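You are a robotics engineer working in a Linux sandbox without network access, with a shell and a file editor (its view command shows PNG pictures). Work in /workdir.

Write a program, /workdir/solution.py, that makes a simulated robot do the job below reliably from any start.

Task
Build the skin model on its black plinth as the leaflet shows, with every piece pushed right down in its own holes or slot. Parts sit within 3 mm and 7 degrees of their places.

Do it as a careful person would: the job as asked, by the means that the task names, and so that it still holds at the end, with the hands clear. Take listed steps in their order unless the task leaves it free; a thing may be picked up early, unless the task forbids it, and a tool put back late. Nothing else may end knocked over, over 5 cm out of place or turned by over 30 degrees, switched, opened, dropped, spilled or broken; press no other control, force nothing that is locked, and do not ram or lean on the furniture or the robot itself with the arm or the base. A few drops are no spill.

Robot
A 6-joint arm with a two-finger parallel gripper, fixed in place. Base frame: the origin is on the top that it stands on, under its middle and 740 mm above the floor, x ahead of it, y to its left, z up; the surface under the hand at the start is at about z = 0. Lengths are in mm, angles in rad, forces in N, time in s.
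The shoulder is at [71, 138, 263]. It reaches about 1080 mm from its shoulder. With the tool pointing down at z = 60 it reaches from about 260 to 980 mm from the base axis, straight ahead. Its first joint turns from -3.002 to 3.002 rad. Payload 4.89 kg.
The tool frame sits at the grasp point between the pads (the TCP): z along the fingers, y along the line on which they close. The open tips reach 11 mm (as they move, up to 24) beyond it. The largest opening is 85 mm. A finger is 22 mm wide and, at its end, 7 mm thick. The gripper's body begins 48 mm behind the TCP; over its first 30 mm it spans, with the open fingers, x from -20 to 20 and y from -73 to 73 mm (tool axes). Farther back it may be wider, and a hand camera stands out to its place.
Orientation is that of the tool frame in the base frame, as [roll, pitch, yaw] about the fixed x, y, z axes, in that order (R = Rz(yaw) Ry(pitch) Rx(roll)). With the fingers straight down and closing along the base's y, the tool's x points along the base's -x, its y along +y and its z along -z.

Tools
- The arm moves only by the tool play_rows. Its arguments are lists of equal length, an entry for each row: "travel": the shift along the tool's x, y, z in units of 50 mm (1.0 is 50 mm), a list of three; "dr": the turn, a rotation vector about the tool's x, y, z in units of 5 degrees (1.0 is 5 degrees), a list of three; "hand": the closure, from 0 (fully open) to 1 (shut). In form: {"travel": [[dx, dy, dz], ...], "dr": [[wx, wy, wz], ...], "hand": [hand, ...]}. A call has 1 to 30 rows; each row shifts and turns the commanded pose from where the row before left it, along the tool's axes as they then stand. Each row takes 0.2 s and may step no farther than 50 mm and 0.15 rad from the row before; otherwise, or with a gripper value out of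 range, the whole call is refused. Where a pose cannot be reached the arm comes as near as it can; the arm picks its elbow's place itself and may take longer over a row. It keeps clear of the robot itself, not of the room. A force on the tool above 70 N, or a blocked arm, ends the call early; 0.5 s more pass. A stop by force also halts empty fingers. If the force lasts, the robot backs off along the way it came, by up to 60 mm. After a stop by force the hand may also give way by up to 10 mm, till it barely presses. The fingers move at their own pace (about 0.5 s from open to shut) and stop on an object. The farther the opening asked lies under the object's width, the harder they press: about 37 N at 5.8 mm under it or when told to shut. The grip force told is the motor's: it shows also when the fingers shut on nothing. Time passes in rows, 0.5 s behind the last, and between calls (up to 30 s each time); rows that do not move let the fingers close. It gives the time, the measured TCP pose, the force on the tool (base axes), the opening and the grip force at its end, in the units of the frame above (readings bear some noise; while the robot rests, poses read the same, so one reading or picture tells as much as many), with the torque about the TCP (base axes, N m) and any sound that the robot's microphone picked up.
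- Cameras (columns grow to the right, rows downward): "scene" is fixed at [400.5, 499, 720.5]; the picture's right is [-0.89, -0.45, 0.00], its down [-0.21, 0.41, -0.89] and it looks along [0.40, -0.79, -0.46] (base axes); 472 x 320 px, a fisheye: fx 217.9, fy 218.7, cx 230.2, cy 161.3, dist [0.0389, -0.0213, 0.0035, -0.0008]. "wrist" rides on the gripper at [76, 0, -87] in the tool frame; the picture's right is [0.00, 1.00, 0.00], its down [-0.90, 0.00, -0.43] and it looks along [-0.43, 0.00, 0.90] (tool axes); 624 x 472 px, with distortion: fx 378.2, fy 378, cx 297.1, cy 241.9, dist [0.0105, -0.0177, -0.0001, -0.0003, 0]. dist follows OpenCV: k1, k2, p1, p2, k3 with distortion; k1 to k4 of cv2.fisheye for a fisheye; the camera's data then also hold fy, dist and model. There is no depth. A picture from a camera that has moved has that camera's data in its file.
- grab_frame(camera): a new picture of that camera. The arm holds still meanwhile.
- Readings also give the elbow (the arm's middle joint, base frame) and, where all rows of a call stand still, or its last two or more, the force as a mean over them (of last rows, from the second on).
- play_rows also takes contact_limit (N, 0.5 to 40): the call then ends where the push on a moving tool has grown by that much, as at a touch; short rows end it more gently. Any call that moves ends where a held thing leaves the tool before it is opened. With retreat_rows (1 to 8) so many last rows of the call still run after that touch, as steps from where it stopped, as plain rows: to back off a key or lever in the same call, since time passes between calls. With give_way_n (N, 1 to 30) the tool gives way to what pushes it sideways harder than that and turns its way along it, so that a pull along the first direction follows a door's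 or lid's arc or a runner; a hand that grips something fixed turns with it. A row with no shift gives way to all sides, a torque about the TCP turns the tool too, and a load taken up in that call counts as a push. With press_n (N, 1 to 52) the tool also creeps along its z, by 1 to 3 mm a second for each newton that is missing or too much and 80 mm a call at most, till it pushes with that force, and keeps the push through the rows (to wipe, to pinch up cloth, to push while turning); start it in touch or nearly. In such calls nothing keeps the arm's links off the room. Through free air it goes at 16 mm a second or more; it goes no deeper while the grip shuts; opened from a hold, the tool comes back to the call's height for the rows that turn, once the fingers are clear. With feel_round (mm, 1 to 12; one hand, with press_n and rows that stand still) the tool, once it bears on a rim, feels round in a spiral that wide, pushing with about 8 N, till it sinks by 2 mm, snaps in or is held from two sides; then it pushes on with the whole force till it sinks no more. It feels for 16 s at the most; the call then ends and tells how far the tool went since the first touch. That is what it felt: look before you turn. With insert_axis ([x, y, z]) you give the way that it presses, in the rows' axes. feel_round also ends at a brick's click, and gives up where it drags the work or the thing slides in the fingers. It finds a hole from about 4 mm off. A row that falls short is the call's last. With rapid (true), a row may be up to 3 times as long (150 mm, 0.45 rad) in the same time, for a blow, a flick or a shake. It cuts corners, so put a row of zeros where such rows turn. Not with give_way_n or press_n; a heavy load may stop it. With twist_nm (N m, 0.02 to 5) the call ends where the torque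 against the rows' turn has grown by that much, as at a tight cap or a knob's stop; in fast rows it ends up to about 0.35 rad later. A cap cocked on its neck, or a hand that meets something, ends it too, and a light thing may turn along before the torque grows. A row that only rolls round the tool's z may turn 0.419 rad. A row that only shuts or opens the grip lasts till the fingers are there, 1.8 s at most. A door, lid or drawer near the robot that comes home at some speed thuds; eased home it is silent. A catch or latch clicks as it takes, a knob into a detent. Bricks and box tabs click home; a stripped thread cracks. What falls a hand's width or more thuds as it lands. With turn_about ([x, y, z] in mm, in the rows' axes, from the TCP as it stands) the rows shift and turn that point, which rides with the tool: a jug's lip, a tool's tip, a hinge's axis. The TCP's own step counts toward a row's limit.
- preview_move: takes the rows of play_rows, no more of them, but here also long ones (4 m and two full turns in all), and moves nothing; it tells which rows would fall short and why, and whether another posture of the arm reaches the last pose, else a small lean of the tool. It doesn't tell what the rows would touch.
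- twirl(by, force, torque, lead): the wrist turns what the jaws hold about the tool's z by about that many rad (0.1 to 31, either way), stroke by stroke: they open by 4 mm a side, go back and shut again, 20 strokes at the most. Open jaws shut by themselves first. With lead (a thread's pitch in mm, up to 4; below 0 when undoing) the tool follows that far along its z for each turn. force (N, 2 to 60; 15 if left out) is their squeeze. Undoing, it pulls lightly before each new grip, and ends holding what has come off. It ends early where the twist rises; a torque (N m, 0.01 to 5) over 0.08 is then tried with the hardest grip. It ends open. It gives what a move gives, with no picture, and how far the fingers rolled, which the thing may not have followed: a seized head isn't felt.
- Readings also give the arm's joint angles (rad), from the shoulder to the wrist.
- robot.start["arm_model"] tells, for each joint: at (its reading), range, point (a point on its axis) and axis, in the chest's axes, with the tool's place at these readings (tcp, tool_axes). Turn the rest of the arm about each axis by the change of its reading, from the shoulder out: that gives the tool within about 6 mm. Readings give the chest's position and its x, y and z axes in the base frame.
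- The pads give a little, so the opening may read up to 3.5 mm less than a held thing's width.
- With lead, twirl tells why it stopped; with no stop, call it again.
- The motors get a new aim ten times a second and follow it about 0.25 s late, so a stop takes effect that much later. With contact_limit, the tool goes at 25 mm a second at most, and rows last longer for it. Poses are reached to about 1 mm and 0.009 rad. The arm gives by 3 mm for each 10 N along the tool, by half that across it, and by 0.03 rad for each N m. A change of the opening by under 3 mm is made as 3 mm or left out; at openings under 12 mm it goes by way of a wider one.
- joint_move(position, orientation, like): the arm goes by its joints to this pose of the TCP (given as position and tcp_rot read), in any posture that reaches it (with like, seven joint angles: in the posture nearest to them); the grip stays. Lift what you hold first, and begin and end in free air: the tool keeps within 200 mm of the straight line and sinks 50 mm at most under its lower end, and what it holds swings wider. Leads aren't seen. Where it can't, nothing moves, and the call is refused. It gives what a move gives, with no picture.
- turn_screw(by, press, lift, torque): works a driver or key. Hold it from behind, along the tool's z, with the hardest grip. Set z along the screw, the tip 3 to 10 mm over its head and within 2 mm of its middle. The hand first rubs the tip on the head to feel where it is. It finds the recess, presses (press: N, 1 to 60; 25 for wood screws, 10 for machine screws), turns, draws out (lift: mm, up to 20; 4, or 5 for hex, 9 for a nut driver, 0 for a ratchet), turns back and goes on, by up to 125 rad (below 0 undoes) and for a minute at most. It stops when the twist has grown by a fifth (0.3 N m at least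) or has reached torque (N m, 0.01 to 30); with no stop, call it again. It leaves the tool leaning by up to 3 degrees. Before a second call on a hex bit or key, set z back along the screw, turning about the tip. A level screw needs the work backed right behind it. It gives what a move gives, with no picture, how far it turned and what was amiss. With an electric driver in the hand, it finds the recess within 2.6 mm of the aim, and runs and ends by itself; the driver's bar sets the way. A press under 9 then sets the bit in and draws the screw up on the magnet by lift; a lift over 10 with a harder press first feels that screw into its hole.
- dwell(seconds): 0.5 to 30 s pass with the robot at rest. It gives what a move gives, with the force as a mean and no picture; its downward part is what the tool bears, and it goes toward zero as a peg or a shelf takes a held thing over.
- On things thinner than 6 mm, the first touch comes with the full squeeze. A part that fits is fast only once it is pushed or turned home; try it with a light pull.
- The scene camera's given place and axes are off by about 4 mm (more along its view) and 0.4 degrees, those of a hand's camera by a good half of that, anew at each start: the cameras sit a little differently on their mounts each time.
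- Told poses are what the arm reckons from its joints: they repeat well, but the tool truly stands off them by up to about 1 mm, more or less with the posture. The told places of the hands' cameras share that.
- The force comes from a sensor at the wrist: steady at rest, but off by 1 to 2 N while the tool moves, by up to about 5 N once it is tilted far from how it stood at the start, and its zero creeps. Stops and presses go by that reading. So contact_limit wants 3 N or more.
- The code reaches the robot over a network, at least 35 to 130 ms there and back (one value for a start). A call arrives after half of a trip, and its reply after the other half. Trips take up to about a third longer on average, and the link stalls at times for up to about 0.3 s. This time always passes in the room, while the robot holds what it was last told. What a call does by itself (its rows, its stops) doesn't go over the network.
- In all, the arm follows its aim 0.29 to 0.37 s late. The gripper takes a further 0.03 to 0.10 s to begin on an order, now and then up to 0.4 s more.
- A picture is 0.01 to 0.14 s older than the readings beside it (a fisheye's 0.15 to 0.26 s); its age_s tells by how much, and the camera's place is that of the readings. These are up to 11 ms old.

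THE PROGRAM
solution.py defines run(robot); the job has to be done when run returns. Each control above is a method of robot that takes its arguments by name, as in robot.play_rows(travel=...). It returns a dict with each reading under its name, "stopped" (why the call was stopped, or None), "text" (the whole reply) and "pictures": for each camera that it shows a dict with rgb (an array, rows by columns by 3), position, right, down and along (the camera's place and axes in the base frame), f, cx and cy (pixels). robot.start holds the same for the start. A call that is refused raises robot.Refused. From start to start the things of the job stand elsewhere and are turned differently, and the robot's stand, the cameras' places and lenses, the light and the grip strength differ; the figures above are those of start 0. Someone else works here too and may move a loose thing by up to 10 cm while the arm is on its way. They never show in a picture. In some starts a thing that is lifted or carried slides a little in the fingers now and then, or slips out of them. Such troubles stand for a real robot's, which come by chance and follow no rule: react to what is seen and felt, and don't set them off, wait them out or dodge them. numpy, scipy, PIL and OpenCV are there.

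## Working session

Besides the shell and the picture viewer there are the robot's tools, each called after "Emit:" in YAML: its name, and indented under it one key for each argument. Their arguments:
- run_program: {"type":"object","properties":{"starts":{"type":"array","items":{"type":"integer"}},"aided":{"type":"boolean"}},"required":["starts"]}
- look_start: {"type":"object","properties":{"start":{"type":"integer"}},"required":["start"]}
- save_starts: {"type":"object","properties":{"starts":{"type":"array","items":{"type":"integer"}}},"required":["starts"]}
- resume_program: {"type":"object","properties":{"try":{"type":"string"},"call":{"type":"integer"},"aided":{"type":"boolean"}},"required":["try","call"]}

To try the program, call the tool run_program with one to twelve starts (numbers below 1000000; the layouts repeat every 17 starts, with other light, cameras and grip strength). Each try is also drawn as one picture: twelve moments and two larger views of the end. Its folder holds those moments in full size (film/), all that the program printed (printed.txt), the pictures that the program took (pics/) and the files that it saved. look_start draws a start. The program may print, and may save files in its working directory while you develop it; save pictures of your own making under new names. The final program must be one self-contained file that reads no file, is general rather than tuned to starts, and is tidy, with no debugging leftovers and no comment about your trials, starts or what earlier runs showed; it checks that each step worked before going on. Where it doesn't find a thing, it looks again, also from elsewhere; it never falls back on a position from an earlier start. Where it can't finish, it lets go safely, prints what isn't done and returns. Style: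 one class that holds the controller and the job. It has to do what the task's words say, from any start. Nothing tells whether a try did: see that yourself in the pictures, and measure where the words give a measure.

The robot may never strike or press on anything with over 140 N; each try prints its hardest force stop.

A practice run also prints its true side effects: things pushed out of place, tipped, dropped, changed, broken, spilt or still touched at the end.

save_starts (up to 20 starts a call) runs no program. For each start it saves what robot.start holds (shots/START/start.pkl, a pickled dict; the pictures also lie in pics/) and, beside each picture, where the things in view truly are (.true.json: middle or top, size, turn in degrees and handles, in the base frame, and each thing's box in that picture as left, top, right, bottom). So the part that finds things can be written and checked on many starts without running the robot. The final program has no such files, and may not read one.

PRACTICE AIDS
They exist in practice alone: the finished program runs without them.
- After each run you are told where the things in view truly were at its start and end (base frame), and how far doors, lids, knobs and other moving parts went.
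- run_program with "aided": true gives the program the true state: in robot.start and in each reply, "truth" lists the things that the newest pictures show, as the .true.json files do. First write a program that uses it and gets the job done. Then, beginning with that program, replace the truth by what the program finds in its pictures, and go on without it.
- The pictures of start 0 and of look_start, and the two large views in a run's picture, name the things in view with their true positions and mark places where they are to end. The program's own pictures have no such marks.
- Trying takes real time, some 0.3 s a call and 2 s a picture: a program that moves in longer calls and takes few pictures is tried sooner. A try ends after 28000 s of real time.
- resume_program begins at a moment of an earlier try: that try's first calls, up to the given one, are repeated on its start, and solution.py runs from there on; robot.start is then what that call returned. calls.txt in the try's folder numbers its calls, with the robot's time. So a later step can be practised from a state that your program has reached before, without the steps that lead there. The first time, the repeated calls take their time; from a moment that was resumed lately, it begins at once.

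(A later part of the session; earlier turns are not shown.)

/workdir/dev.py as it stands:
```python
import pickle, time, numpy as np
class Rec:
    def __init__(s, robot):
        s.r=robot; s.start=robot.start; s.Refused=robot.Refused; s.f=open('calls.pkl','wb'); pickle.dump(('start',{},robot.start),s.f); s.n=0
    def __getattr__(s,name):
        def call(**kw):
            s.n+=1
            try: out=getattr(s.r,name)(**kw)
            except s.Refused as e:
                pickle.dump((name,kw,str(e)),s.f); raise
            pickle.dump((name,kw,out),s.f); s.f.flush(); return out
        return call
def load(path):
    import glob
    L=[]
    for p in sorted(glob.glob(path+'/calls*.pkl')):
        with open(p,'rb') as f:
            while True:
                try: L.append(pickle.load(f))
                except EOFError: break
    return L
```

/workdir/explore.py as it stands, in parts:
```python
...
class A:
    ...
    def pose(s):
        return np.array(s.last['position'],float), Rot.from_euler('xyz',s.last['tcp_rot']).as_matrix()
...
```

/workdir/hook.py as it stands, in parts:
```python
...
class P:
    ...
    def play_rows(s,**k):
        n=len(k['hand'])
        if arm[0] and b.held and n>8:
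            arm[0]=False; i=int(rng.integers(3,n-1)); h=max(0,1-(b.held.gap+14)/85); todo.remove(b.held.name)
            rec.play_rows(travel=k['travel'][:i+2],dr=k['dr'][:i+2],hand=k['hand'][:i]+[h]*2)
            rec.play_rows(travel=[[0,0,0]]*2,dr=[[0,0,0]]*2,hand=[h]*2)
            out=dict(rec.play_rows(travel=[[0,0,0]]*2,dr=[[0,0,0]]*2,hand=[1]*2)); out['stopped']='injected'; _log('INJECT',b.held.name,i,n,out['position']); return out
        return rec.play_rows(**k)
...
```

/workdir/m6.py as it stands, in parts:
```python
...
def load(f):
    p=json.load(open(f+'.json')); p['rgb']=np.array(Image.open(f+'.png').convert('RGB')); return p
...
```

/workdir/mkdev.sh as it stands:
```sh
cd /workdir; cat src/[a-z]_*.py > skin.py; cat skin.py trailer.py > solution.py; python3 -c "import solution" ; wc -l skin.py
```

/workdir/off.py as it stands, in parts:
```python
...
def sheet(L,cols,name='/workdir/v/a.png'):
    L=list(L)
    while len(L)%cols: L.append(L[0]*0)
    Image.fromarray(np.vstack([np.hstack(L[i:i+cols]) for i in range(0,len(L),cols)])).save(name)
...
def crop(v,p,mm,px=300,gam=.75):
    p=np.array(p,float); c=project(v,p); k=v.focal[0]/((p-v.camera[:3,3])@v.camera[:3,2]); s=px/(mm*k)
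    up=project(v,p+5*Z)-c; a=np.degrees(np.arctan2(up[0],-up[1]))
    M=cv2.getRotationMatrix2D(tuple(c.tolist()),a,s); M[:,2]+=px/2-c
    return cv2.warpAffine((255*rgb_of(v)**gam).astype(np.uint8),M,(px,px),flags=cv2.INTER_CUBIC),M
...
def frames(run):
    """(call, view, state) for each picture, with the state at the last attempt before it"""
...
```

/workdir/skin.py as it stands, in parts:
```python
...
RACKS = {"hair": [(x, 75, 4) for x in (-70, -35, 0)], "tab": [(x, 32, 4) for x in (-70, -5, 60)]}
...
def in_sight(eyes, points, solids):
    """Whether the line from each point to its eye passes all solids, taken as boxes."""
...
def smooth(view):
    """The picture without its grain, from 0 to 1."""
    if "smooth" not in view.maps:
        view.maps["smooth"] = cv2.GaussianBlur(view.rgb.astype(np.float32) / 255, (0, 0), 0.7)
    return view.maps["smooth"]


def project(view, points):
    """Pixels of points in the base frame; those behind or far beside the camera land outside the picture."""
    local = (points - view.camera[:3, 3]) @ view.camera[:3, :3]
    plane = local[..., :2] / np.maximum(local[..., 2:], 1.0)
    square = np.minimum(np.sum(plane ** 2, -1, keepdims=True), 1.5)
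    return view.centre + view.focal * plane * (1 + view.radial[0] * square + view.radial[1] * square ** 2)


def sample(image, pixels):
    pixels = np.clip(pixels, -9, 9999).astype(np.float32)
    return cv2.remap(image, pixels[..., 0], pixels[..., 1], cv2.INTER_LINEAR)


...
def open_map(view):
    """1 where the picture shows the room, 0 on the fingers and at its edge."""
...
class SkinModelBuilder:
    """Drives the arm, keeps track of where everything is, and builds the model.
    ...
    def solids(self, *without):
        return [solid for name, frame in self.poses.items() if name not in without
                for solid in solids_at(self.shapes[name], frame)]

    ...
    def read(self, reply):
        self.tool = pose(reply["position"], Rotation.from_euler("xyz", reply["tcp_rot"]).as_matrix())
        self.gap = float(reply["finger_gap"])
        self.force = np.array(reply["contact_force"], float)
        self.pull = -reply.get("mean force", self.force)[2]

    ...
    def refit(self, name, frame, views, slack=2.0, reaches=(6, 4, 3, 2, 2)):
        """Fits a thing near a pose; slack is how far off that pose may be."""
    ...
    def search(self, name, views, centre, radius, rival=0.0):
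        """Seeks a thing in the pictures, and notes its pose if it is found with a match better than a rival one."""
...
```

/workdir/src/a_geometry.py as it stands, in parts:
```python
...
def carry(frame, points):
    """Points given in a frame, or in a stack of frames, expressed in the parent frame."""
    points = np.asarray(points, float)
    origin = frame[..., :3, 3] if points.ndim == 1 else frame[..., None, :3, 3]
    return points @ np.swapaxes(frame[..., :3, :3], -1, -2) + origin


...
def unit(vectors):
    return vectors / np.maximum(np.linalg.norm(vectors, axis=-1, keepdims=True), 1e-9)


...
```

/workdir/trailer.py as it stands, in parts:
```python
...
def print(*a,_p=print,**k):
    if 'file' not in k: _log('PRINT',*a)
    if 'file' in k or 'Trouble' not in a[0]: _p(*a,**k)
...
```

View /workdir/runs/030_start1036/pics/000_wrist.png

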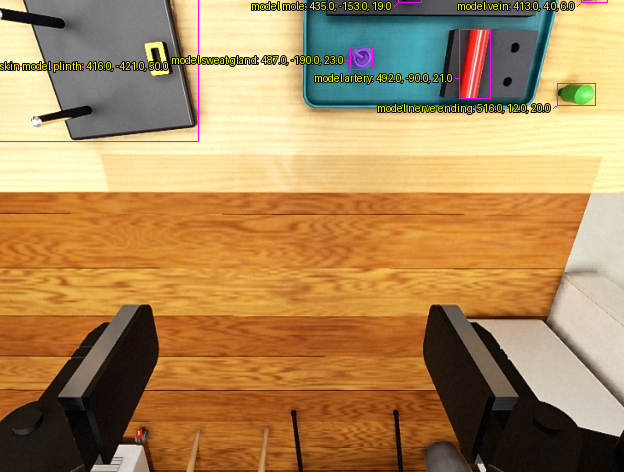

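View /workdir/runs/029_start1036/film.png

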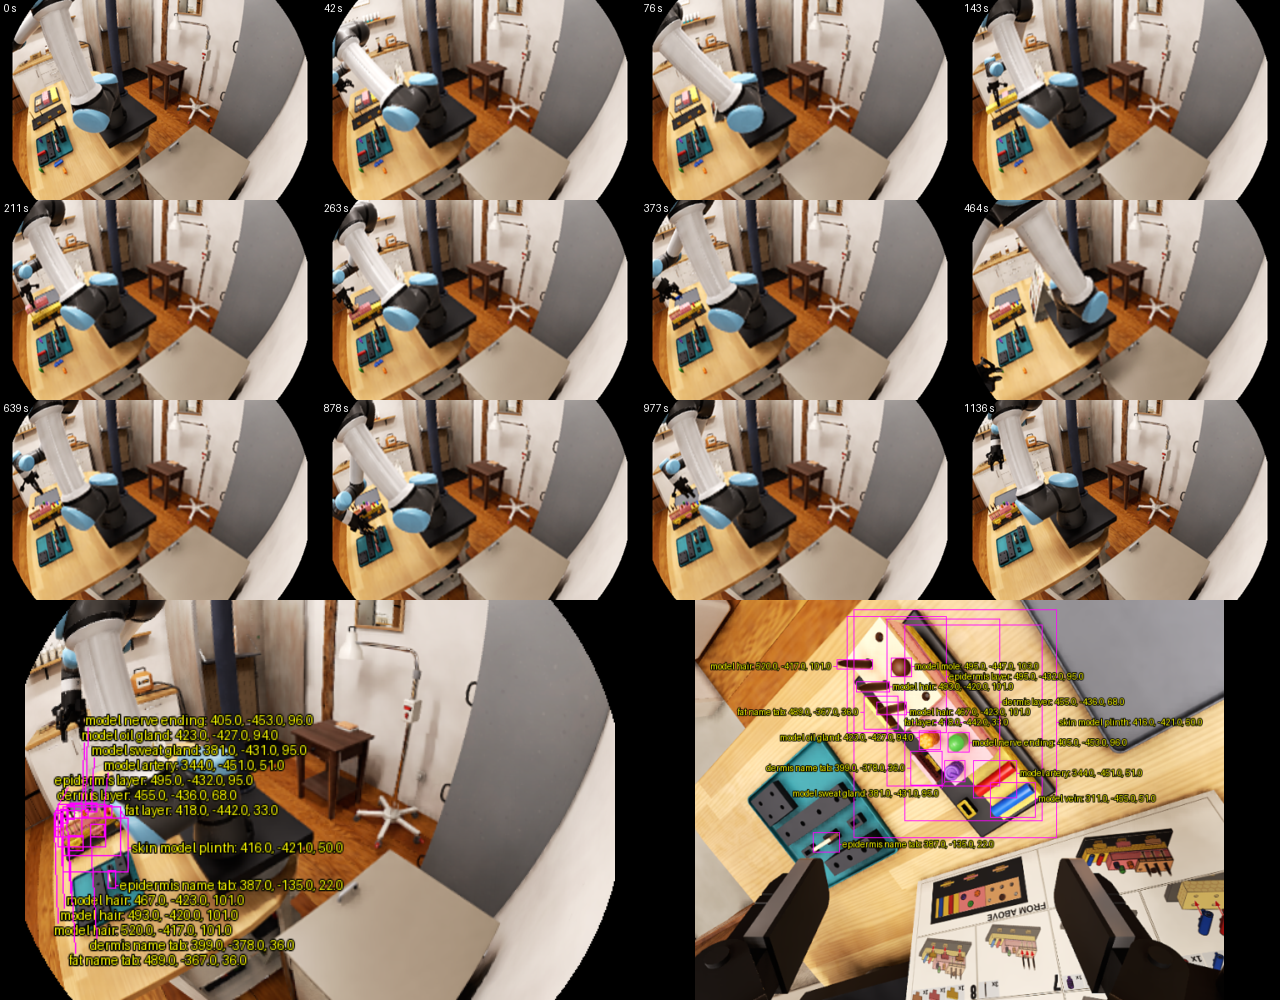

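```bash
cd /workdir && sh mkdev.sh && cat runs/029_start1036/calls.txt | sed -n '425,520p' | tr '\n' ';'; cat hookstock.py; cat mkhook.py; cat mkres.py; cat lg.sh
```

```text
1768 skin.py
425 818.0 s play_rows;426 822.3 s play_rows;427 822.4 s grab_frame;428 823.8 s play_rows;429 825.0 s play_rows;430 826.2 s play_rows;431 828.0 s play_rows;432 830.2 s play_rows;433 831.4 s play_rows;434 833.1 s play_rows;435 835.4 s play_rows;436 835.5 s grab_frame;437 839.0 s play_rows;438 839.1 s grab_frame;439 844.5 s play_rows;440 844.6 s grab_frame;441 853.3 s play_rows;442 853.4 s grab_frame;443 858.5 s play_rows;444 858.6 s grab_frame;445 860.0 s play_rows;446 865.2 s play_rows;447 865.3 s grab_frame;448 866.8 s play_rows;449 868.0 s play_rows;450 869.2 s play_rows;451 871.0 s play_rows;452 873.3 s play_rows;453 874.9 s play_rows;454 876.1 s play_rows;455 877.9 s play_rows;456 879.3 s play_rows;457 881.1 s play_rows;458 886.3 s play_rows;459 886.4 s grab_frame;460 887.7 s play_rows;461 888.9 s play_rows;462 890.0 s play_rows;463 891.2 s play_rows;464 893.0 s play_rows;465 895.0 s play_rows;466 896.7 s play_rows;467 897.9 s play_rows;468 899.3 s play_rows;469 901.1 s play_rows;470 905.8 s play_rows;471 905.9 s grab_frame;472 911.2 s play_rows;473 911.3 s grab_frame;474 915.0 s play_rows;475 915.1 s grab_frame;476 922.0 s play_rows;477 922.1 s grab_frame;478 923.5 s play_rows;479 927.7 s play_rows;480 927.8 s grab_frame;481 929.3 s play_rows;482 931.1 s play_rows;483 933.4 s play_rows;484 935.7 s play_rows;485 936.9 s play_rows;486 938.7 s play_rows;487 940.1 s play_rows;488 941.9 s play_rows;489 947.1 s play_rows;490 947.2 s grab_frame;491 948.5 s play_rows;492 950.3 s play_rows;493 952.2 s play_rows;494 954.0 s play_rows;495 955.2 s play_rows;496 956.6 s play_rows;497 958.4 s play_rows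;498 960.9 s play_rows;499 961.0 s grab_frame;500 966.1 s play_rows;501 966.2 s grab_frame;502 968.7 s play_rows;503 968.8 s grab_frame;504 975.7 s play_rows;505 975.8 s grab_frame;506 977.2 s play_rows;507 980.9 s play_rows;508 981.0 s grab_frame;509 986.2 s play_rows;510 986.3 s grab_frame;511 989.4 s play_rows;512 989.5 s grab_frame;513 994.6 s grab_frame;514 997.7 s play_rows;515 997.8 s grab_frame;516 1003.0 s play_rows;517 1003.1 s grab_frame;518 1010.7 s play_rows;519 1010.8 s grab_frame;520 1014.1 s play_rows;for step in (b.survey,b.make_room,b.take_stock):
    try: ok=b.attempt(step) or b.attempt(step)
    except LookupError as e: ok=False; print(e)
    if not ok: break
T={}
import pickle,glob
for f in sorted(glob.glob('calls*.pkl')):
    f=open(f,'rb')
    while True:
        try: n,k,o=pickle.load(f)
        except EOFError: break
        if isinstance(o,dict):
            for t in o.get('truth') or []: T[t['name']+(str(np.round(np.array(t['centre'][:2])/25)) if 'hair' in t['name'] else '')]=t
_R[0].truth=list(T.values())
for n in SEATS:
    if n in b.poses: _log('STOCK',n,_te(n,b.shapes[n],b.poses[n]))
b.return_leaflet()
import os,sys
os.system('cd /workdir; sh mkdev.sh')
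body=''.join('    '+l for l in open(sys.argv[1]))
open('/workdir/solution.py','a').write(f'\ndef _hook(b):\n{body}\n_HOOK[0]=_hook\n')
# mkres.py run call|final codefile [n0] : solution.py that restores the builder's state and runs the code (b)
import sys,pickle,os,base64,numpy as np
run,call,code=sys.argv[1:4]
os.system('sh mkdev.sh >/dev/null')
st=pickle.load(open(f'runs/{run}/state.pkl','rb')) if call=='final' else pickle.load(open(f'runs/{run}/states.pkl','rb'))[int(call)]
print(st.pop('step',''))
body=''.join('    '+l for l in open(code))
open('solution.py','a').write(f'''
import base64 as _b64
_N0[0]={sys.argv[4] if len(sys.argv)>4 else call}
def _hook(b):
    vars(b).update(_pk.loads(_b64.b64decode({base64.b64encode(pickle.dumps(st))!r}))); b.since=dict.fromkeys(b.poses,0)
{body}
_HOOK[0]=_hook
''')
# lg.sh run from to
awk -v a=$2 -v b=$3 '{n=substr($1,2)+0} n>=a && n<=b' runs/$1/dev.txt | sed -E 's/foot\(tool\).*m\[([0-9.]+)\] n\[[ 0-9]+\] m\[([0-9.]+)\] n\[[ 0-9]+\]/ k\1 s\2/; s/ +/ /g; s/the force on the tool//; s/ t=[0-9.]+ real.*//' | cut -c1-${4:-175}
```

Emit:
run_program:
  starts: [1036]
  aided: true

```text
start 1036: the program ran to its end; ended at 970 s after 519 calls; force stops 0; side effects: none; picture: runs/031_start1036/film.png
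truly, at the start (base frame, mm): skin model plinth middle [416.0, -421.0, 50.0], turned -174.0 degrees; fat layer middle [335.0, -712.0, 19.0], turned 92.0 degrees; dermis layer middle [418.0, -710.0, 24.0], turned 92.0 degrees; epidermis layer middle [501.0, -707.0, 11.0], turned 92.0 degrees; model artery middle [492.0, -90.0, 21.0], turned 90.0 degrees; model vein middle [413.0, 4.0, 6.0], turned -81.0 degrees; model sweat gland middle [487.0, -190.0, 23.0], turned -119.0 degrees; model mole middle [435.0, -153.0, 19.0], turned 90.0 degrees; model oil gland middle [392.0, 66.0, 8.0], turned 3.0 degrees; model nerve ending middle [516.0, 12.0, 20.0], turned 94.0 degrees; model hair middle [345.0, -200.0, 57.0], turned 90.0 degrees; model hair middle [345.0, -165.0, 57.0], turned 90.0 degrees; model hair middle [345.0, -130.0, 57.0], turned 90.0 degrees; epidermis name tab middle [388.0, -135.0, 22.0], turned 90.0 degrees; dermis name tab middle [388.0, -70.0, 22.0], turned 90.0 degrees; fat name tab middle [388.0, -200.0, 22.0], turned 90.0 degrees
truly, at the end (base frame, mm): skin model plinth middle [416.0, -422.0, 50.0], turned -174.0 degrees; fat layer middle [418.0, -442.0, 33.0], turned -173.0 degrees; dermis layer middle [456.0, -437.0, 68.0], turned -174.0 degrees; epidermis layer middle [495.0, -433.0, 95.0], turned -174.0 degrees; model artery middle [343.0, -451.0, 51.0], turned 7.0 degrees; model vein middle [311.0, -455.0, 51.0], turned 7.0 degrees; model sweat gland middle [382.0, -433.0, 95.0], turned -68.0 degrees; model mole middle [497.0, -448.0, 103.0], turned -38.0 degrees; model oil gland middle [424.0, -428.0, 94.0], turned 125.0 degrees; model nerve ending middle [406.0, -454.0, 96.0], turned 87.0 degrees; model hair middle [467.0, -423.0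, 101.0], turned -9.0 degrees; model hair middle [494.0, -420.0, 101.0], turned -9.0 degrees; model hair middle [522.0, -418.0, 101.0], turned 111.0 degrees; epidermis name tab middle [489.0, -368.0, 36.0], turned -174.0 degrees; dermis name tab middle [400.0, -378.0, 36.0], turned -174.0 degrees; fat name tab middle [321.0, -386.0, 36.0], turned 6.0 degrees
The skin model is built.
```

```bash
cd /workdir && grep -n 'tab' runs/031_start1036/dev.txt | cut -c1-230; for r in runs/02[5-8]_*; do echo $r $(grep -E 'search .* tab' $r/dev.txt | head -3 | awk '{print $3,$5,$6,$7,$8,$9,$NF,"|"}'); done; ls runs/02[5-8]_*/calls00.pkl | wc -l; nproc
```

```text
17:[40] search fat tab True [ 388.1 -200.2   19.1] yaw 91.8 tilt 12.0 best 0.59 
18:[40] search dermis tab True [388.5 -70.1  21.4] yaw 89.4 tilt 0.9 best 0.70 
19:[40] search epidermis tab True [ 388.5 -135.3   21.6] yaw 89.2 tilt 0.9 best 0.99 
245:[416] confirm epidermis tab 0.935063274666602 v94 [ 388.4 -135.5   22. ] yaw 90.1 tilt 0.4 d[-0.52  0.28  0.34] r[0.63 1.04 0.94] m[0.98 0.84 0.98 0.99 0.95] n[65 59 73 77 69] 
246:[419] confirm epidermis tab 0.9734719668687316 v95 [ 388.5 -135.4   22. ] yaw 90.1 tilt 0.3 d[ 0.11 -0.13  0.  ] r[-0.22 -0.22  0.  ] m[0.96 0.97 0.99 0.95] n[84 73 77 69] 
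249:[425] grasp epidermis tab gap 46.1 lean 20 cost 2.3 tool [-0.  -4.5 39.5] yaw -90.0 tilt 160.0 (10s)
252:[431] check_hold epidermis tab ERR [-0.1 -0.6  0.1] tilt 0/0 -> ERR [-0.1 -0.6  0.1] tilt 0/0 v96 gap 46.1 k 0.92 s 0.92 
259:[438] release epidermis tab d[-0.69 -0.28 -0.01] r[-0.22  0.09  0.07] (5s)
260:[442] confirm epidermis tab 0.9803718366294681 v98 [ 489.6 -368.5   36.8] yaw -173.5 tilt 1.3 d[-0.12 -0.76  0.53] r[-0.95  0.39  0.37] m[0.99 0.96] n[67 57] 
262:[442] height_over_seat epidermis tab 0.6 v98 m [np.float64(0.98), np.float64(0.98), np.float64(0.98)] n 124 mid [-0.6 -0.6  0.6] ERR [ 0.6 -0.6  0.8] tilt 1/0 t=830.7 real 1038 
263:[446] confirm dermis tab 0.9510333318006089 v100 [388.6 -70.3  22. ] yaw 89.6 tilt 0.5 d[-0.28 -0.15  0.54] r[0.09 0.44 0.19] m[0.96 0.95 0.94 0.97 0.97] n[58 59 79 57 53] 
264:[449] confirm dermis tab 0.9993023862945962 v101 [388.6 -70.4  21.8] yaw 89.9 tilt 0.5 d[-0.22  0.08 -0.18] r[-0.02  0.32  0.27] m[0.98 0.96 0.95 0.97] n[82 79 57 53] 
267:[455] grasp dermis tab gap 46.1 lean 10 cost 2.0 tool [-0.  -2.3 40.1] yaw -90.0 tilt 170.0 (12s)
270:[461] check_hold dermis tab ERR [ 0.3 -0.4  3.4] tilt 0/0 -> ERR [ 0.1 -0.4  0.5] tilt 1/0 v102 gap 46.1 k 0.30 s 0.93 
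277:[470] release dermis tab d[-0.38  0.46  0.31] r[ 0.17  0.17 -0.03] (7s)
278:[474] confirm dermis tab 0.9907516866378268 v104 [ 400.  -378.7   36.3] yaw -173.8 tilt 0.2 d[ 0.08 -0.25 -0.26] r[-0.36 -0.29  0.21] m[1.   0.98] n[68 60] 
280:[474] height_over_seat dermis tab -0.0 v104 m [np.float64(0.99), np.float64(0.98), np.float64(0.99)] n 128 mid [-0.5  0.2 -0. ] ERR [ 0.  -0.7  0.3] tilt 0/0 t=888.7 real 1105 
281:[478] confirm fat tab 0.8672058105782118 v106 [ 388.5 -200.4   22.2] yaw 89.9 tilt 0.3 d[0.17 2.58 3.29] r[11.64 -1.57 -2.06] m[0.85 0.84 0.89 0.96 0.97] n[57 60 77 79 80] 
282:[481] confirm fat tab 0.86889789085487 v107 [ 388.4 -200.4   22. ] yaw 90.1 tilt 0.4 d[-0.02  0.11 -0.13] r[0.   0.12 0.2 ] m[0.88 0.88 0.95 0.98] n[80 76 79 80] 
285:[488] grasp fat tab gap 46.1 lean 10 cost 1.5 tool [-0.  -2.3 40.1] yaw 90.0 tilt 170.0 (12s)
288:[494] check_hold fat tab ERR [-0.1 -0.4 -0.1] tilt 0/0 -> ERR [-0.1 -0.4 -0.1] tilt 0/0 v108 gap 46.1 k 0.98 s 0.98 
295:[502] release fat tab d[-0.3   0.13  0.9 ] r[ 0.12 -0.02  0.07] (7s)
296:[506] confirm fat tab 0.7504420041005431 v110 [ 321.6 -386.2   36.1] yaw 5.9 tilt 0.3 d[-0.01  0.48 -0.61] r[ 0.15  0.03 -0.14] m[0.56 0.98] n[67 57] 
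298:[506] height_over_seat fat tab 0.0 v110 m [np.float64(0.75), np.float64(0.75), np.float64(0.74)] n 124 mid [ 0.4 -0.3  0. ] ERR [ 0.6 -0.3  0.1] tilt 0/0 t=948.6 real 1172 
309:[512] height_over_seat epidermis tab 0.4 v113 m [np.float64(0.92), np.float64(0.9), np.float64(0.91)] n 100 mid [-0.4 -0.3  0.4] ERR [ 0.4 -0.8  0.5] tilt 0/0 t=958.0 real 1181 
310:[512] height_over_seat dermis tab 0.3 v113 m [np.float64(0.96), np.float64(0.96), np.float64(0.96)] n 108 mid [-0.4  0.2  0.3] ERR [-0.  -0.8  0.4] tilt 0/0 t=958.0 real 1181 
311:[512] height_over_seat fat tab inf v113 m [np.float64(0.54), np.float64(0.54), np.float64(0.54)] n 119 mid [ 0.4 -0.3  0. ] ERR [ 0.6 -0.6  0.1] tilt 0/0 t=958.0 real 1181 
312:[516] confirm fat tab 0.9554401726732072 v115 [ 321.5 -386.4   36.3] yaw -174.1 tilt 0.3 d[ 0.08 -0.28  0.21] r[-0.22 -0.08 -0.18] m[0.97 0.93 0.99 0.54] n[59 60 57 67] 
314:[516] height_over_seat fat tab 0.5 v115 m [np.float64(0.95), np.float64(0.95), np.float64(0.95)] n 119 mid [ 0.5 -0.7  0.5] ERR [ 0.3 -0.5  0.2] tilt 0/0 t=965.7 real 1187 
runs/025_start1003 fat True [698.1 149.1 22.6] yaw (7s) | dermis True [789.7 241.1 22.1] yaw (8s) | epidermis True [744.1 194.8 22.5] yaw (8s) |
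runs/025_start1004 fat True [663.7 184.6 21.8] yaw (9s) | dermis True [755.4 276.5 21.7] yaw (5s) | epidermis True [709.6 230.4 21.7] yaw (6s) |
runs/025_start1005 fat True [407.6 125.8 21.7] yaw (5s) | dermis True [319.2 220.7 21.5] yaw (5s) | epidermis True [363.5 173.2 21.7] yaw (6s) |
runs/025_start1006 fat True [692.5 153.2 22.6] yaw (7s) | dermis True [785.4 244. 22.3] yaw (4s) | epidermis True [738.7 198.7 22.3] yaw (7s) |
runs/025_start1007 fat True [699. 150. 21.9] yaw (8s) | dermis True [791. 242. 21.9] yaw (5s) | epidermis True [745.1 196. 22. ] (6s) |
runs/025_start1008 fat True [ 389. -198.9 23. (4s) | dermis True [388.4 -69.3 22.9] yaw 0.91 | epidermis True [ 388.8 -134.3 23. (6s) |
runs/025_start1009 fat True [686.5 156.8 21.7] yaw (6s) | dermis True [782.9 244.6 21.7] yaw (4s) | epidermis True [734.8 200.4 21.8] yaw (4s) |
runs/025_start1010 fat True [698.4 149.2 22. ] 0.93 | dermis True [790.3 241.4 21.5] yaw (6s) | epidermis True [744.5 195.1 21.9] yaw (5s) |
runs/026_start1011 fat True [627.7 220.4 22.2] yaw (6s) | dermis True [718.2 313.9 22.1] yaw (4s) | epidermis True [673.7 266.4 22.1] yaw (5s) |
runs/026_start1012
runs/026_start1013 fat True [698.6 149.4 22.3] yaw 0.93 | dermis True [790.5 241.6 21.9] yaw 0.93 | epidermis True [744.6 195.5 22.2] yaw 0.93 |
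runs/026_start1014 fat True [ 388.5 -200.4 22.9] 0.94 | dermis True [388.2 -70.5 22.4] yaw 0.93 | epidermis True [ 388.4 -135.6 22.8] 0.92 |
runs/026_start1015 fat True [663.4 184.4 21.6] yaw (3s) | dermis True [755.3 276.5 21.4] yaw (4s) | epidermis True [709.4 230.4 21.5] yaw (4s) |
runs/026_start1016 fat True [663. 184.8 21.5] yaw (6s) | dermis True [754.7 276.7 21.2] yaw (4s) | epidermis True [708.9 230.6 21.4] yaw (4s) |
runs/026_start1017 fat True [700.9 143.3 22.2] yaw 0.94 | dermis True [791.8 235.7 22. ] (3s) | epidermis True [746.3 189.6 22.2] yaw (4s) |
runs/026_start1018 fat True [707. 147.9 22.7] yaw (6s) | dermis True [796.6 242.2 22.3] yaw (4s) | epidermis True [751.6 195.1 22.5] yaw (5s) |
runs/027_start2001 fat True [662.9 184.6 22.9] yaw (15s) | dermis True [754.5 276.6 22.4] yaw (7s) | epidermis True [708.9 230.3 22.8] yaw (15s) |
runs/027_start2002 fat True [663. 186. 21.6] yaw (8s) | dermis True [754.8 278.1 21.3] yaw (4s) | epidermis True [708.8 232.1 21.6] yaw (5s) |
runs/027_start2003 fat True [702.2 143.1 22. ] (12s) | dermis True [793.2 235.8 22.1] yaw (8s) | epidermis True [747.9 189.5 22.1] yaw (10s) |
runs/027_start2004 fat True [707.1 148. 21.4] yaw (6s) | dermis True [797.5 242. 21.3] yaw (8s) | epidermis True [752.3 195. 21.4] yaw (6s) |
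runs/027_start2005 fat True [ 388.8 -199.8 22. 0.96 | dermis True [388.4 -69.9 21.7] yaw 0.97 | epidermis True [ 388.4 -135. 21.8] 0.94 |
runs/027_start2006 fat True [699. 150.3 21.4] yaw (10s) | dermis True [790.5 242.2 21.3] yaw (14s) | epidermis True [744.7 196.2 21.4] yaw (13s) |
runs/027_start2007 fat True [662.8 184.7 21.8] yaw (10s) | dermis True [754.2 276.7 21. ] (10s) | epidermis True [708.5 230.5 21.4] yaw (11s) |
runs/027_start2008 fat True [406.7 126.9 22. ] (16s) | dermis True [318.5 221.7 22. ] (12s) | epidermis True [362.7 173.9 22. ] (11s) |
runs/027_start2009 fat True [692.6 152.9 22.1] yaw (12s) | dermis True [785.9 243.5 21.8] yaw (7s) | epidermis True [739.1 198.2 22. ] (11s) |
runs/027_start2010 fat True [698.3 149.5 22.7] yaw (13s) | dermis True [790.3 241.9 22.3] yaw (8s) | epidermis True [744.2 195.5 22.7] yaw (12s) |
runs/027_start2011 fat True [ 388. -199.6 22. 0.92 | dermis True [387.8 -69.9 21.7] yaw 0.93 | epidermis True [ 388.4 -134.7 22.2] 0.93 |
runs/027_start2012 fat True [686. 156.1 22. ] (9s) | dermis True [782.1 244. 21.8] yaw (8s) | epidermis True [734. 200.1 21.9] yaw (11s) |
runs/028_start1019 fat True [ 388.4 -198.9 23. 0.82 | dermis True [387.8 -69. 22.7] yaw (3s) | epidermis True [ 388.2 -134.2 23.2] 0.61 |
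runs/028_start1021 fat True [663.1 184.9 22.2] yaw (5s) | dermis True [755. 277.1 22. ] (4s) | epidermis True [709.2 231. 22.2] yaw (3s) |
runs/028_start1022 fat True [407.7 126. 22.7] yaw (4s) | dermis True [319.3 221. 22.6] yaw (5s) | epidermis True [363.6 173.3 22.6] yaw (4s) |
runs/028_start1023 fat True [692.2 153. 22.6] yaw (4s) | dermis True [785.3 243.6 22.3] yaw 0.87 | epidermis True [738.8 198.2 22.6] yaw (4s) |
runs/028_start1024 fat True [698.4 149.9 21.1] yaw (3s) | dermis True [790.9 242.2 19. ] 0.61 | epidermis True [744. 195.9 17.9] yaw (5s) |
runs/028_start1025 fat True [ 387.5 -200.2 22.1] (5s) | dermis True [387.7 -69.9 22. ] 0.92 | epidermis True [ 387.5 -135.1 22.2] 0.91 |
runs/028_start1026 fat True [686.5 156. 22.9] yaw (7s) | dermis True [782.3 243.8 22.5] yaw (6s) | epidermis True [734.5 200. 22.7] yaw (3s) |
runs/028_start1028 fat True [628.6 220.2 21.7] yaw 0.96 | dermis True [719.2 313.7 21.7] yaw (3s) | epidermis True [674.7 266.1 21.8] yaw (4s) |
36
2
```

```bash
cd /workdir && printf 'def run(robot):\n    print(robot.start["position"] if "position" in robot.start else list(robot.start))\n' > solution.py; sed -n '1,50p' runs/029_start1036/calls.txt | tr '\n' ';'; echo; sed -n '1,50p' runs/031_start1036/calls.txt | tr '\n' ';'; echo; head -32 runs/031_start1036/dev.txt | cut -c1-150; ls runs/031_start1036/pics | head -5
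```

```text
1 3.8 s play_rows;2 7.1 s play_rows;3 7.2 s grab_frame;4 9.8 s play_rows;5 9.9 s grab_frame;6 12.1 s play_rows;7 12.2 s grab_frame;8 14.4 s play_rows;9 14.5 s grab_frame;10 16.7 s play_rows;11 16.8 s grab_frame;12 19.0 s play_rows;13 19.1 s grab_frame;14 21.5 s play_rows;15 21.6 s grab_frame;16 30.9 s play_rows;17 31.0 s grab_frame;18 35.9 s play_rows;19 36.0 s grab_frame;20 38.9 s play_rows;21 39.0 s grab_frame;22 42.3 s play_rows;23 42.4 s grab_frame;24 45.0 s play_rows;25 45.1 s grab_frame;26 52.0 s play_rows;27 53.8 s play_rows;28 53.9 s grab_frame;29 57.5 s play_rows;30 57.6 s grab_frame;31 60.5 s play_rows;32 60.6 s grab_frame;33 69.2 s play_rows;34 69.2 s grab_frame;35 72.7 s play_rows;36 72.8 s grab_frame;37 76.1 s play_rows;38 76.2 s grab_frame;39 80.4 s play_rows;40 80.5 s grab_frame;41 104.2 s play_rows;42 104.3 s grab_frame;43 108.2 s play_rows;44 108.3 s grab_frame;45 111.0 s play_rows;46 111.1 s grab_frame;47 114.0 s play_rows;48 114.1 s grab_frame;49 115.9 s play_rows;50 120.9 s play_rows;
1 3.7 s play_rows;2 7.1 s play_rows;3 7.2 s grab_frame;4 9.8 s play_rows;5 9.8 s grab_frame;6 12.0 s play_rows;7 12.1 s grab_frame;8 14.3 s play_rows;9 14.4 s grab_frame;10 16.6 s play_rows;11 16.7 s grab_frame;12 18.9 s play_rows;13 19.0 s grab_frame;14 21.4 s play_rows;15 21.5 s grab_frame;16 31.0 s play_rows;17 31.1 s grab_frame;18 36.0 s play_rows;19 36.1 s grab_frame;20 39.0 s play_rows;21 39.1 s grab_frame;22 42.4 s play_rows;23 42.5 s grab_frame;24 45.1 s play_rows;25 45.2 s grab_frame;26 52.1 s play_rows;27 53.9 s play_rows;28 54.0 s grab_frame;29 57.6 s play_rows;30 57.7 s grab_frame;31 60.6 s play_rows;32 60.7 s grab_frame;33 68.4 s play_rows;34 68.5 s grab_frame;35 72.0 s play_rows;36 72.1 s grab_frame;37 75.4 s play_rows;38 75.5 s grab_frame;39 79.7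 s play_rows;40 79.8 s grab_frame;41 97.3 s play_rows;42 97.4 s grab_frame;43 101.7 s play_rows;44 101.8 s grab_frame;45 105.4 s play_rows;46 105.5 s grab_frame;47 108.4 s play_rows;48 108.5 s grab_frame;49 110.1 s play_rows;50 115.7 s play_rows;
[15] search parts tray True [ 419.8 -130.6   18.1] yaw 87.8 tilt 0.0 best 0.55 
[15] calibrate d[ 1.98 -1.07  0.65] r[0.04 0.19 0.07] 
[15] search plinth True [ 415.8 -421.6   49.4] yaw -173.7 tilt 0.0 best 0.84 
[15] calibrate d[ 2.71 -1.64  1.43] r[ 0.02  0.21 -0.1 ] 
[15] search layer tray True [ 418.1 -717.7    6.7] yaw 91.4 tilt 0.0 best 0.62 
[15] calibrate d[ 2.51 -2.87  1.47] r[-0.07  0.27 -0.17] 
[15] search leaflet True [ 127.3 -426.8  132.4] yaw 84.0 tilt 0.1 best 0.78 
[15] calibrate d[ 2.39 -1.37  1.7 ] r[ 0.04  0.24 -0.11] 
[19] confirm leaflet 0.7870933429855762 v8 [ 128.9 -425.7  132.4] yaw 83.8 tilt 0.1 d[ 1.14 -1.61  0.32] r[ 0.02 -0.02 -0.17] m[0.72 0.83 0.75 0.74] n
[19] leaflet_aside span [-3.14  3.14] None 
[32] search fat layer True [ 334.5 -712.7   19.2] yaw 91.5 tilt 0.0 best 0.69 
[32] search dermis layer True [ 416.9 -710.4   24.2] yaw 91.6 tilt 0.0 best 0.80 
[32] search epidermis layer True [ 499.9 -708.2   11.2] yaw 91.6 tilt 0.0 best 0.85 
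[32] search layer tray True [ 417.9 -710.     6.6] yaw 91.7 tilt 0.1 best 0.77 
[32] calibrate d[ 1.59 -0.61  1.21] r[ 0.03  0.28 -0.06] 
[40] search parts tray True [ 420.3 -130.3   17.4] yaw 90.0 tilt 0.0 best 0.69 
[40] search fat tab True [ 388.1 -200.2   19.1] yaw 91.8 tilt 12.0 best 0.59 
[40] search dermis tab True [388.5 -70.1  21.4] yaw 89.4 tilt 0.9 best 0.70 
[40] search epidermis tab True [ 388.5 -135.3   21.6] yaw 89.2 tilt 0.9 best 0.99 
[40] search third hair True [ 345.3 -200.3   56. ] yaw 90.0 tilt 0.3 best 0.94 
[40] search second hair True [ 345.2 -165.4   56.6] yaw 90.0 tilt 0.4 best 0.93 
[40] search first hair True [ 345.2 -130.3   56.5] yaw 90.0 tilt 0.1 best 0.92 
[40] search sweat gland True [ 487.2 -190.4   23. ] yaw -31.3 tilt 3.5 best 0.91 
[40] search nerve ending True [516.3  12.2  18.6] yaw -150.9 tilt 0.0 best 0.97 
[40] search oil gland True [392.1  66.2   6.2] yaw -177.1 tilt 90.0 best 0.75 
[40] search mole True [ 435.4 -153.4   18.4] yaw 59.6 tilt 0.0 best 0.96 
[40] search vein True [413.1   4.2   5.3] yaw 100.2 tilt 81.0 best 0.85 
[40] search artery True [492.7 -90.2  20.6] yaw 89.9 tilt 0.0 best 0.94 
[44] confirm plinth 0.9611524033051961 v20 [ 415.9 -421.3   49.2] yaw -173.7 tilt 0.0 d[ 0.05 -0.21 -0.56] r[-0.   -0.   -0.05] m[0.98 0.94] n[246 251
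[48] confirm fat layer 0.9828759871973625 v22 [ 334.6 -712.7   20. ] yaw 91.5 tilt 0.0 d[ 0.05  0.05 -0.04] r[-0.03 -0.05  0.04] m[0.98 0.97 0.88 0.88
[51] confirm fat layer 0.8597639781031834 v23 [ 334.8 -712.8   20.1] yaw 91.5 tilt 0.0 d[-0.07 -0.17  0.09] r[-0.    0.01  0.02] m[0.85 0.88 0.91 0.89
[53] settle [-0.26 -0.33  0.43] [-0.07  0.09 -0.03] 
000_scene.json
000_scene.png
000_wrist.json
000_wrist.png
004_wrist.json
```

Emit:
resume_program:
  try: "029_start1036"
  call: 512
  aided: true

```text
start 1036: the program ran to its end; ended at 990 s after 0 calls; force stops 0; side effects: none; picture: runs/032_start1036/film.png
truly, at the start (base frame, mm): skin model plinth middle [416.0, -421.0, 50.0], turned -174.0 degrees; fat layer middle [335.0, -712.0, 19.0], turned 92.0 degrees; dermis layer middle [418.0, -710.0, 24.0], turned 92.0 degrees; epidermis layer middle [501.0, -707.0, 11.0], turned 92.0 degrees; model artery middle [492.0, -90.0, 21.0], turned 90.0 degrees; model vein middle [413.0, 4.0, 6.0], turned -81.0 degrees; model sweat gland middle [487.0, -190.0, 23.0], turned -119.0 degrees; model mole middle [435.0, -153.0, 19.0], turned 90.0 degrees; model oil gland middle [392.0, 66.0, 8.0], turned 3.0 degrees; model nerve ending middle [516.0, 12.0, 20.0], turned 94.0 degrees; model hair middle [345.0, -200.0, 57.0], turned 90.0 degrees; model hair middle [345.0, -165.0, 57.0], turned 90.0 degrees; model hair middle [345.0, -130.0, 57.0], turned 90.0 degrees; epidermis name tab middle [388.0, -135.0, 22.0], turned 90.0 degrees; dermis name tab middle [388.0, -70.0, 22.0], turned 90.0 degrees; fat name tab middle [388.0, -200.0, 22.0], turned 90.0 degrees
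truly, at the end (base frame, mm): skin model plinth middle [416.0, -421.0, 50.0], turned -174.0 degrees; fat layer middle [418.0, -442.0, 33.0], turned -173.0 degrees; dermis layer middle [455.0, -436.0, 68.0], turned -174.0 degrees; epidermis layer middle [495.0, -432.0, 95.0], turned -174.0 degrees; model artery middle [344.0, -451.0, 51.0], turned 7.0 degrees; model vein middle [311.0, -455.0, 51.0], turned 7.0 degrees; model sweat gland middle [381.0, -431.0, 95.0], turned -144.0 degrees; model mole middle [495.0, -447.0, 103.0], turned -24.0 degrees; model oil gland middle [423.0, -427.0, 94.0], turned -97.0 degrees; model nerve ending middle [405.0, -453.0, 96.0], turned 176.0 degrees; model hair middle [467.0, -423.0, 101.0], turned -24.0 degrees; model hair middle [493.0, -420.0, 101.0], turned -9.0 degrees; model hair middle [520.0, -417.0, 101.0], turned -100.0 degrees; epidermis name tab middle [387.0, -135.0, 22.0], turned 90.0 degrees; dermis name tab middle [399.0, -378.0, 36.0], turned -174.0 degrees; fat name tab middle [489.0, -367.0, 36.0], turned -174.0 degrees
[415.2, -518.5, 249.8]
```

```bash
cd /workdir && cp skin.py solution.py; ls -R runs/032_start1036 | head -40; cat > t80.py <<'E'
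from off import *
V,st,start=frames('031_start1036')
L=[]
for v in V[15:19]+V[93:96]:
    L.append([crop(v,p,80,180,1.0)[0] for p in ((388,-200,25),(388,-135,25),(388,-70,25))])
sheet([L[i][j] for j in range(3) for i in range(len(L))],len(L))
E
python3 t80.py
```

```text
runs/032_start1036:
calls.txt
film
film.png
pics
printed.txt
solution.py

runs/032_start1036/film:
00_0s.png
01_31s.png
02_76s.png
03_128s.png
04_189s.png
05_237s.png
06_328s.png
07_415s.png
08_576s.png
09_712s.png
10_928s.png
11_990s.png

runs/032_start1036/pics:
563_wrist.json
563_wrist.png
```

View /workdir/v/a.png

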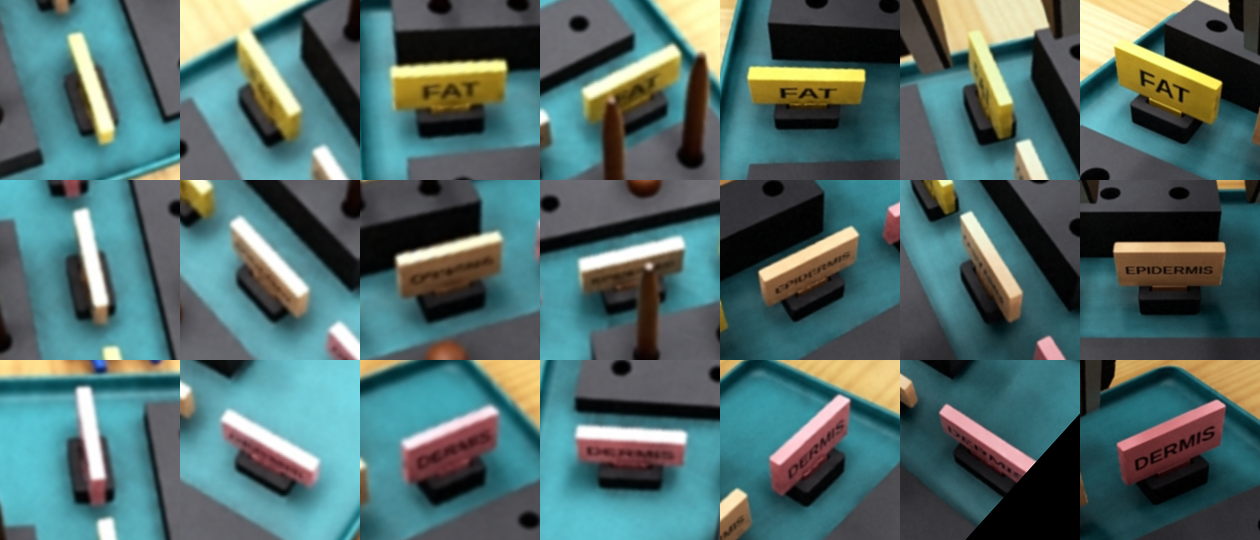

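```bash
cd /workdir && cat > t81.py <<'E'
# cache tab views: stock views + tab-phase views for all logged runs
from off import *
import glob,os,re
out={}
for r in sorted(glob.glob('runs/0*/states.pkl')):
    run=r.split('/')[1]
    if int(run[:3])<19: continue
    try:
        V,st,start=frames(run)
    except Exception as e: print(run,'skip',e); continue
    txt=open(f'runs/{run}/dev.txt').read()
    m=re.search(r'\[(\d+)\] search fat tab',txt)
    if not m or min(st)>5: continue
    c=int(m.group(1))
    later=[k for k in st if k>=c and 'fat tab' in st[k]['poses']]
    if not later: continue
    s=st[min(later)]
    stock=[v for v in V if v.call<=c][-4:]
    tabs=[k for k in st if 'tab' in st[k]['step']]
    close=[]
    for k in tabs:
        close.append((st[k],[v for v in V if v.call>k][:2]))
    pickle.dump(dict(state=s,stock=stock,close=close,start={k:v for k,v in start.items() if k!='pictures'}),open(f'v/tabs_{run}.pkl','wb'))
    print(run,c,len(close),end='; ')
E
python3 t81.py; du -sh v
```

```text
019_start17 25 0; 019_start19 27 6; 019_start20 25 6; 019_start22 27 6; 019_start24 25 6; 019_start26 25 7; 019_start27 25 6; 020_start34 25 6; 020_start40 26 6; 020_start42 25 6; 020_start43 25 6; 020_start44 25 6; 020_start49 25 6; 024_start45 39 7; 024_start50 39 6; 024_start56 40 15; 024_start59 55 14; 024_start61 39 7; 024_start69 55 0; 024_start72 54 0; 025_start1003 54 10; 025_start1004 55 6; 025_start1005 55 6; 025_start1006 54 6; 025_start1007 68 6; 025_start1008 40 6; 025_start1009 54 6; 025_start1010 54 6; 026_start1013 39 6; 026_start1015 55 6; 026_start1016 55 6; 026_start1017 54 6; 026_start1018 54 6; 027_start2001 55 0; 027_start2002 55 0; 027_start2003 54 0; 027_start2004 54 0; 027_start2006 54 0; 027_start2007 55 0; 027_start2008 55 0; 027_start2009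 54 0; 027_start2010 69 0; 027_start2012 54 0; 028_start1019 40 6; 028_start1021 55 6; 028_start1022 55 6; 028_start1023 54 6; 028_start1024 39 6; 028_start1025 39 6; 028_start1026 54 6; 028_start1028 40 6; 031_start1036 40 7; 626M	v
```

```bash
cd /workdir && cat > t82.py <<'E'
from off import *
import glob,sys
TABS=['fat tab','epidermis tab','dermis tab']
def mk(d,s=None):
    class R: Refused=KeyError
    R.start=d['start']; b=SkinModelBuilder(R); s=dict(s or d['state']); s.pop('step'); vars(b).update(s); b.poses=dict(b.poses); b.since=dict.fromkeys(b.poses,0); return b
def face_rgb(frame,views,blockers):
    out=[]
    for v in views:
        eye=v.camera[:3,3]
        for side in (-1,1):
            P=carry(frame,[(x,3*side,z) for x in np.arange(-20,21,2.) for z in (19,22,25,28,31)])
            if side*unit(eye-P.mean(0))@frame[:3,1]>0.25:
                uv=project(v,P)[None]; ok=(sample(open_map(v),uv)[0]>.99)&in_sight(eye,P,blockers)
                c=sample(smooth(v),uv)[0][ok]
                if len(c)>20: out.append(np.median(c[c[:,0]>=np.median(c[:,0])],0))
    return np.array(out)
if __name__=='__main__':
  for f in sorted(glob.glob('v/tabs_*.pkl')):
    d=pickle.load(open(f,'rb')); b=mk(d); row=[]
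    for n,pl in zip(TABS,RACKS['tab']):
        T=b.poses['parts tray']@pose(pl); T=b.refit(n,T,d['stock'],2).pose
        c=face_rgb(T,d['stock'],b.solids(n))
        h=cv2.cvtColor(np.float32(c)[None],cv2.COLOR_RGB2HSV)[0]; h[:,0]=(h[:,0]+180)%360-180
        row.append(' '.join(f'{x[0]:3.0f}' for x in h).ljust(16)+f's{h[:,1].mean():.2f}')
    print(f[7:-4].ljust(14),' | '.join(row))
E
python3 t82.py
```

```text
019_start17     48  43         s0.76 |  35  25         s0.50 |  -1  -2         s0.46
019_start19     47  45         s0.72 |  30  27         s0.47 |  -2  -4         s0.43
019_start20     44  42  44     s0.78 |  28  24  24     s0.50 |  -5  -2  -5     s0.44
019_start22     50  53  46     s0.68 |  31  32  28     s0.42 | -10  -4  -5     s0.41
019_start24     46  42         s0.82 |  31  25         s0.55 |  -1  -5         s0.52
019_start26     49  49  49     s0.70 |  41  29  28     s0.40 |  -9  -5         s0.43
019_start27     46  48  44     s0.72 |  27  33  27     s0.45 |  -9  -5  -6     s0.42
020_start34     51  44         s0.74 |  33  25         s0.44 |  -9  -6         s0.45
020_start40     51  47  46     s0.84 |  31  34  33     s0.51 |  -4  -7  -7     s0.49
020_start42     45  50  45  44 s0.80 |  26  30  27  25 s0.52 |   0   1         s0.50
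020_start43     50  47  45     s0.80 |  26  30  27     s0.54 |  -4  -3         s0.48
020_start44     50  57  49     s0.70 |  30  37  31     s0.36 | -21 -15 -15     s0.38
020_start49     44  42  44     s0.86 |  30  27  27     s0.64 |   1  -2   1     s0.53
024_start45     48  46         s0.80 |  31  31  28     s0.45 |  -5  -7  -4     s0.43
024_start50     49  46  50     s0.76 |  35  31  33     s0.53 |  -2  -2  -1     s0.45
024_start56     49  46  49     s0.73 |  39  30  33     s0.50 |   0  -2   2     s0.46
024_start59     52  45  44     s0.82 |  35  28  27     s0.57 |   7   4         s0.57
024_start61     44  51  45     s0.75 |  28  38  29     s0.51 |  -1  -0   2     s0.46
024_start69     53  50  48     s0.70 |  36  32  29     s0.43 |  -2  -6         s0.43
024_start72     47  53  47     s0.76 |  28  33  28     s0.48 |  -8  -6  -4     s0.43
025_start1003   51  45         s0.72 |  33  24         s0.49 |  -4  -6         s0.49
025_start1004   47  48  44     s0.79 |  30  30  26     s0.51 |  -3  -3         s0.48
025_start1005   44  45         s0.81 |  29  28         s0.54 |  -1  -2         s0.48
025_start1006   51  45         s0.77 |  34  27         s0.46 |  -8  -8         s0.45
025_start1007   42  49  42     s0.80 |  25  34  26     s0.60 |  -2   1  -1     s0.50
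025_start1008   50  47  51     s0.73 |  35  28  28     s0.46 | -10  -5  -5     s0.45
025_start1009   48  43         s0.83 |  31  29         s0.56 |   2   2         s0.51
025_start1010   44  50  50     s0.72 |  28  33  36     s0.48 |  -2  -1         s0.48
026_start1013   53  42  45     s0.77 |  31  25  30     s0.52 |  -1   0         s0.47
026_start1015   49  50  45     s0.75 |  33  32  26     s0.46 |  -8  -8         s0.45
026_start1016   51  47  44     s0.79 |  30  28  29     s0.52 |  -3  -5  -5     s0.47
026_start1017   48  44         s0.81 |  33  27         s0.55 |  -4  -4         s0.49
026_start1018   50  44         s0.82 |  32  27         s0.59 |   2  -1         s0.51
027_start2001   48  46  43     s0.70 |  31  28  25     s0.47 |  -3  -4         s0.48
027_start2002   50  47  45     s0.85 |  32  31  28     s0.57 |  -0  -1  -2     s0.50
027_start2003   46  42         s0.82 |  32  26         s0.55 |  -1  -2         s0.51
027_start2004   48  42         s0.82 |  29  26         s0.56 |   1  -2         s0.51
027_start2006   45  53  49     s0.70 |  28  34  37     s0.46 |  -3  -2         s0.48
027_start2007   50  51  47     s0.76 |  33  39  28     s0.47 |   2  -3         s0.47
027_start2008   47  48         s0.81 |  28  32         s0.48 | -10 -12         s0.47
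027_start2009   52  45  52     s0.74 |  35  26  28     s0.46 | -11  -9  -9     s0.44
027_start2010   47  44         s0.83 |  32  28         s0.55 |  -0  -5         s0.47
027_start2012   57  48  49     s0.81 |  36  32  30     s0.51 |  -3  -4  -4     s0.48
028_start1019   53  47  52     s0.65 |  31  31  31     s0.39 | -13 -10 -10     s0.40
028_start1021   47  48  44     s0.78 |  32  33  26     s0.48 |  -4  -4         s0.48
028_start1022   46  48         s0.77 |  29  29         s0.49 |  -6  -7         s0.47
028_start1023   52  46         s0.72 |  32  27         s0.48 |  -4  -5         s0.46
028_start1024   49  49  46  48 s0.67 |  29  29  28  29 s0.41 |  -6  -5  -8     s0.41
028_start1025   47  44  44     s0.78 |  33  25  25     s0.49 |  -7  -3  -6     s0.47
028_start1026   49  45  47     s0.76 |  32  29  29     s0.50 |  -5  -6  -5     s0.48
028_start1028   45  41  40     s0.79 |  26  23  24     s0.58 |   1   2   2     s0.53
031_start1036   51  44  46     s0.71 |  30  27  30     s0.46 |  -8  -4  -3     s0.42
```

```bash
cd /workdir && sed -n '416,428p' runs/029_start1036/calls.txt | tr '\n' ';'; cat > solution.py <<'E'
import pickle
def run(robot):
    r=robot.play_rows(travel=[[0,0,0]],dr=[[0,0,0]],hand=[max(0,1-robot.start.get("finger_gap",85)/85)])
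    pickle.dump((robot.start,r),open("shot.pkl","wb")); print(r["position"],r["tcp_rot"],r["finger_gap"])
E
cp solution.py shot.py
```

```text
416 802.0 s play_rows;417 804.9 s play_rows;418 805.0 s grab_frame;419 809.0 s play_rows;420 809.1 s grab_frame;421 812.0 s play_rows;422 812.1 s grab_frame;423 816.4 s play_rows;424 816.5 s grab_frame;425 818.0 s play_rows;426 822.3 s play_rows;427 822.4 s grab_frame;428 823.8 s play_rows;
```

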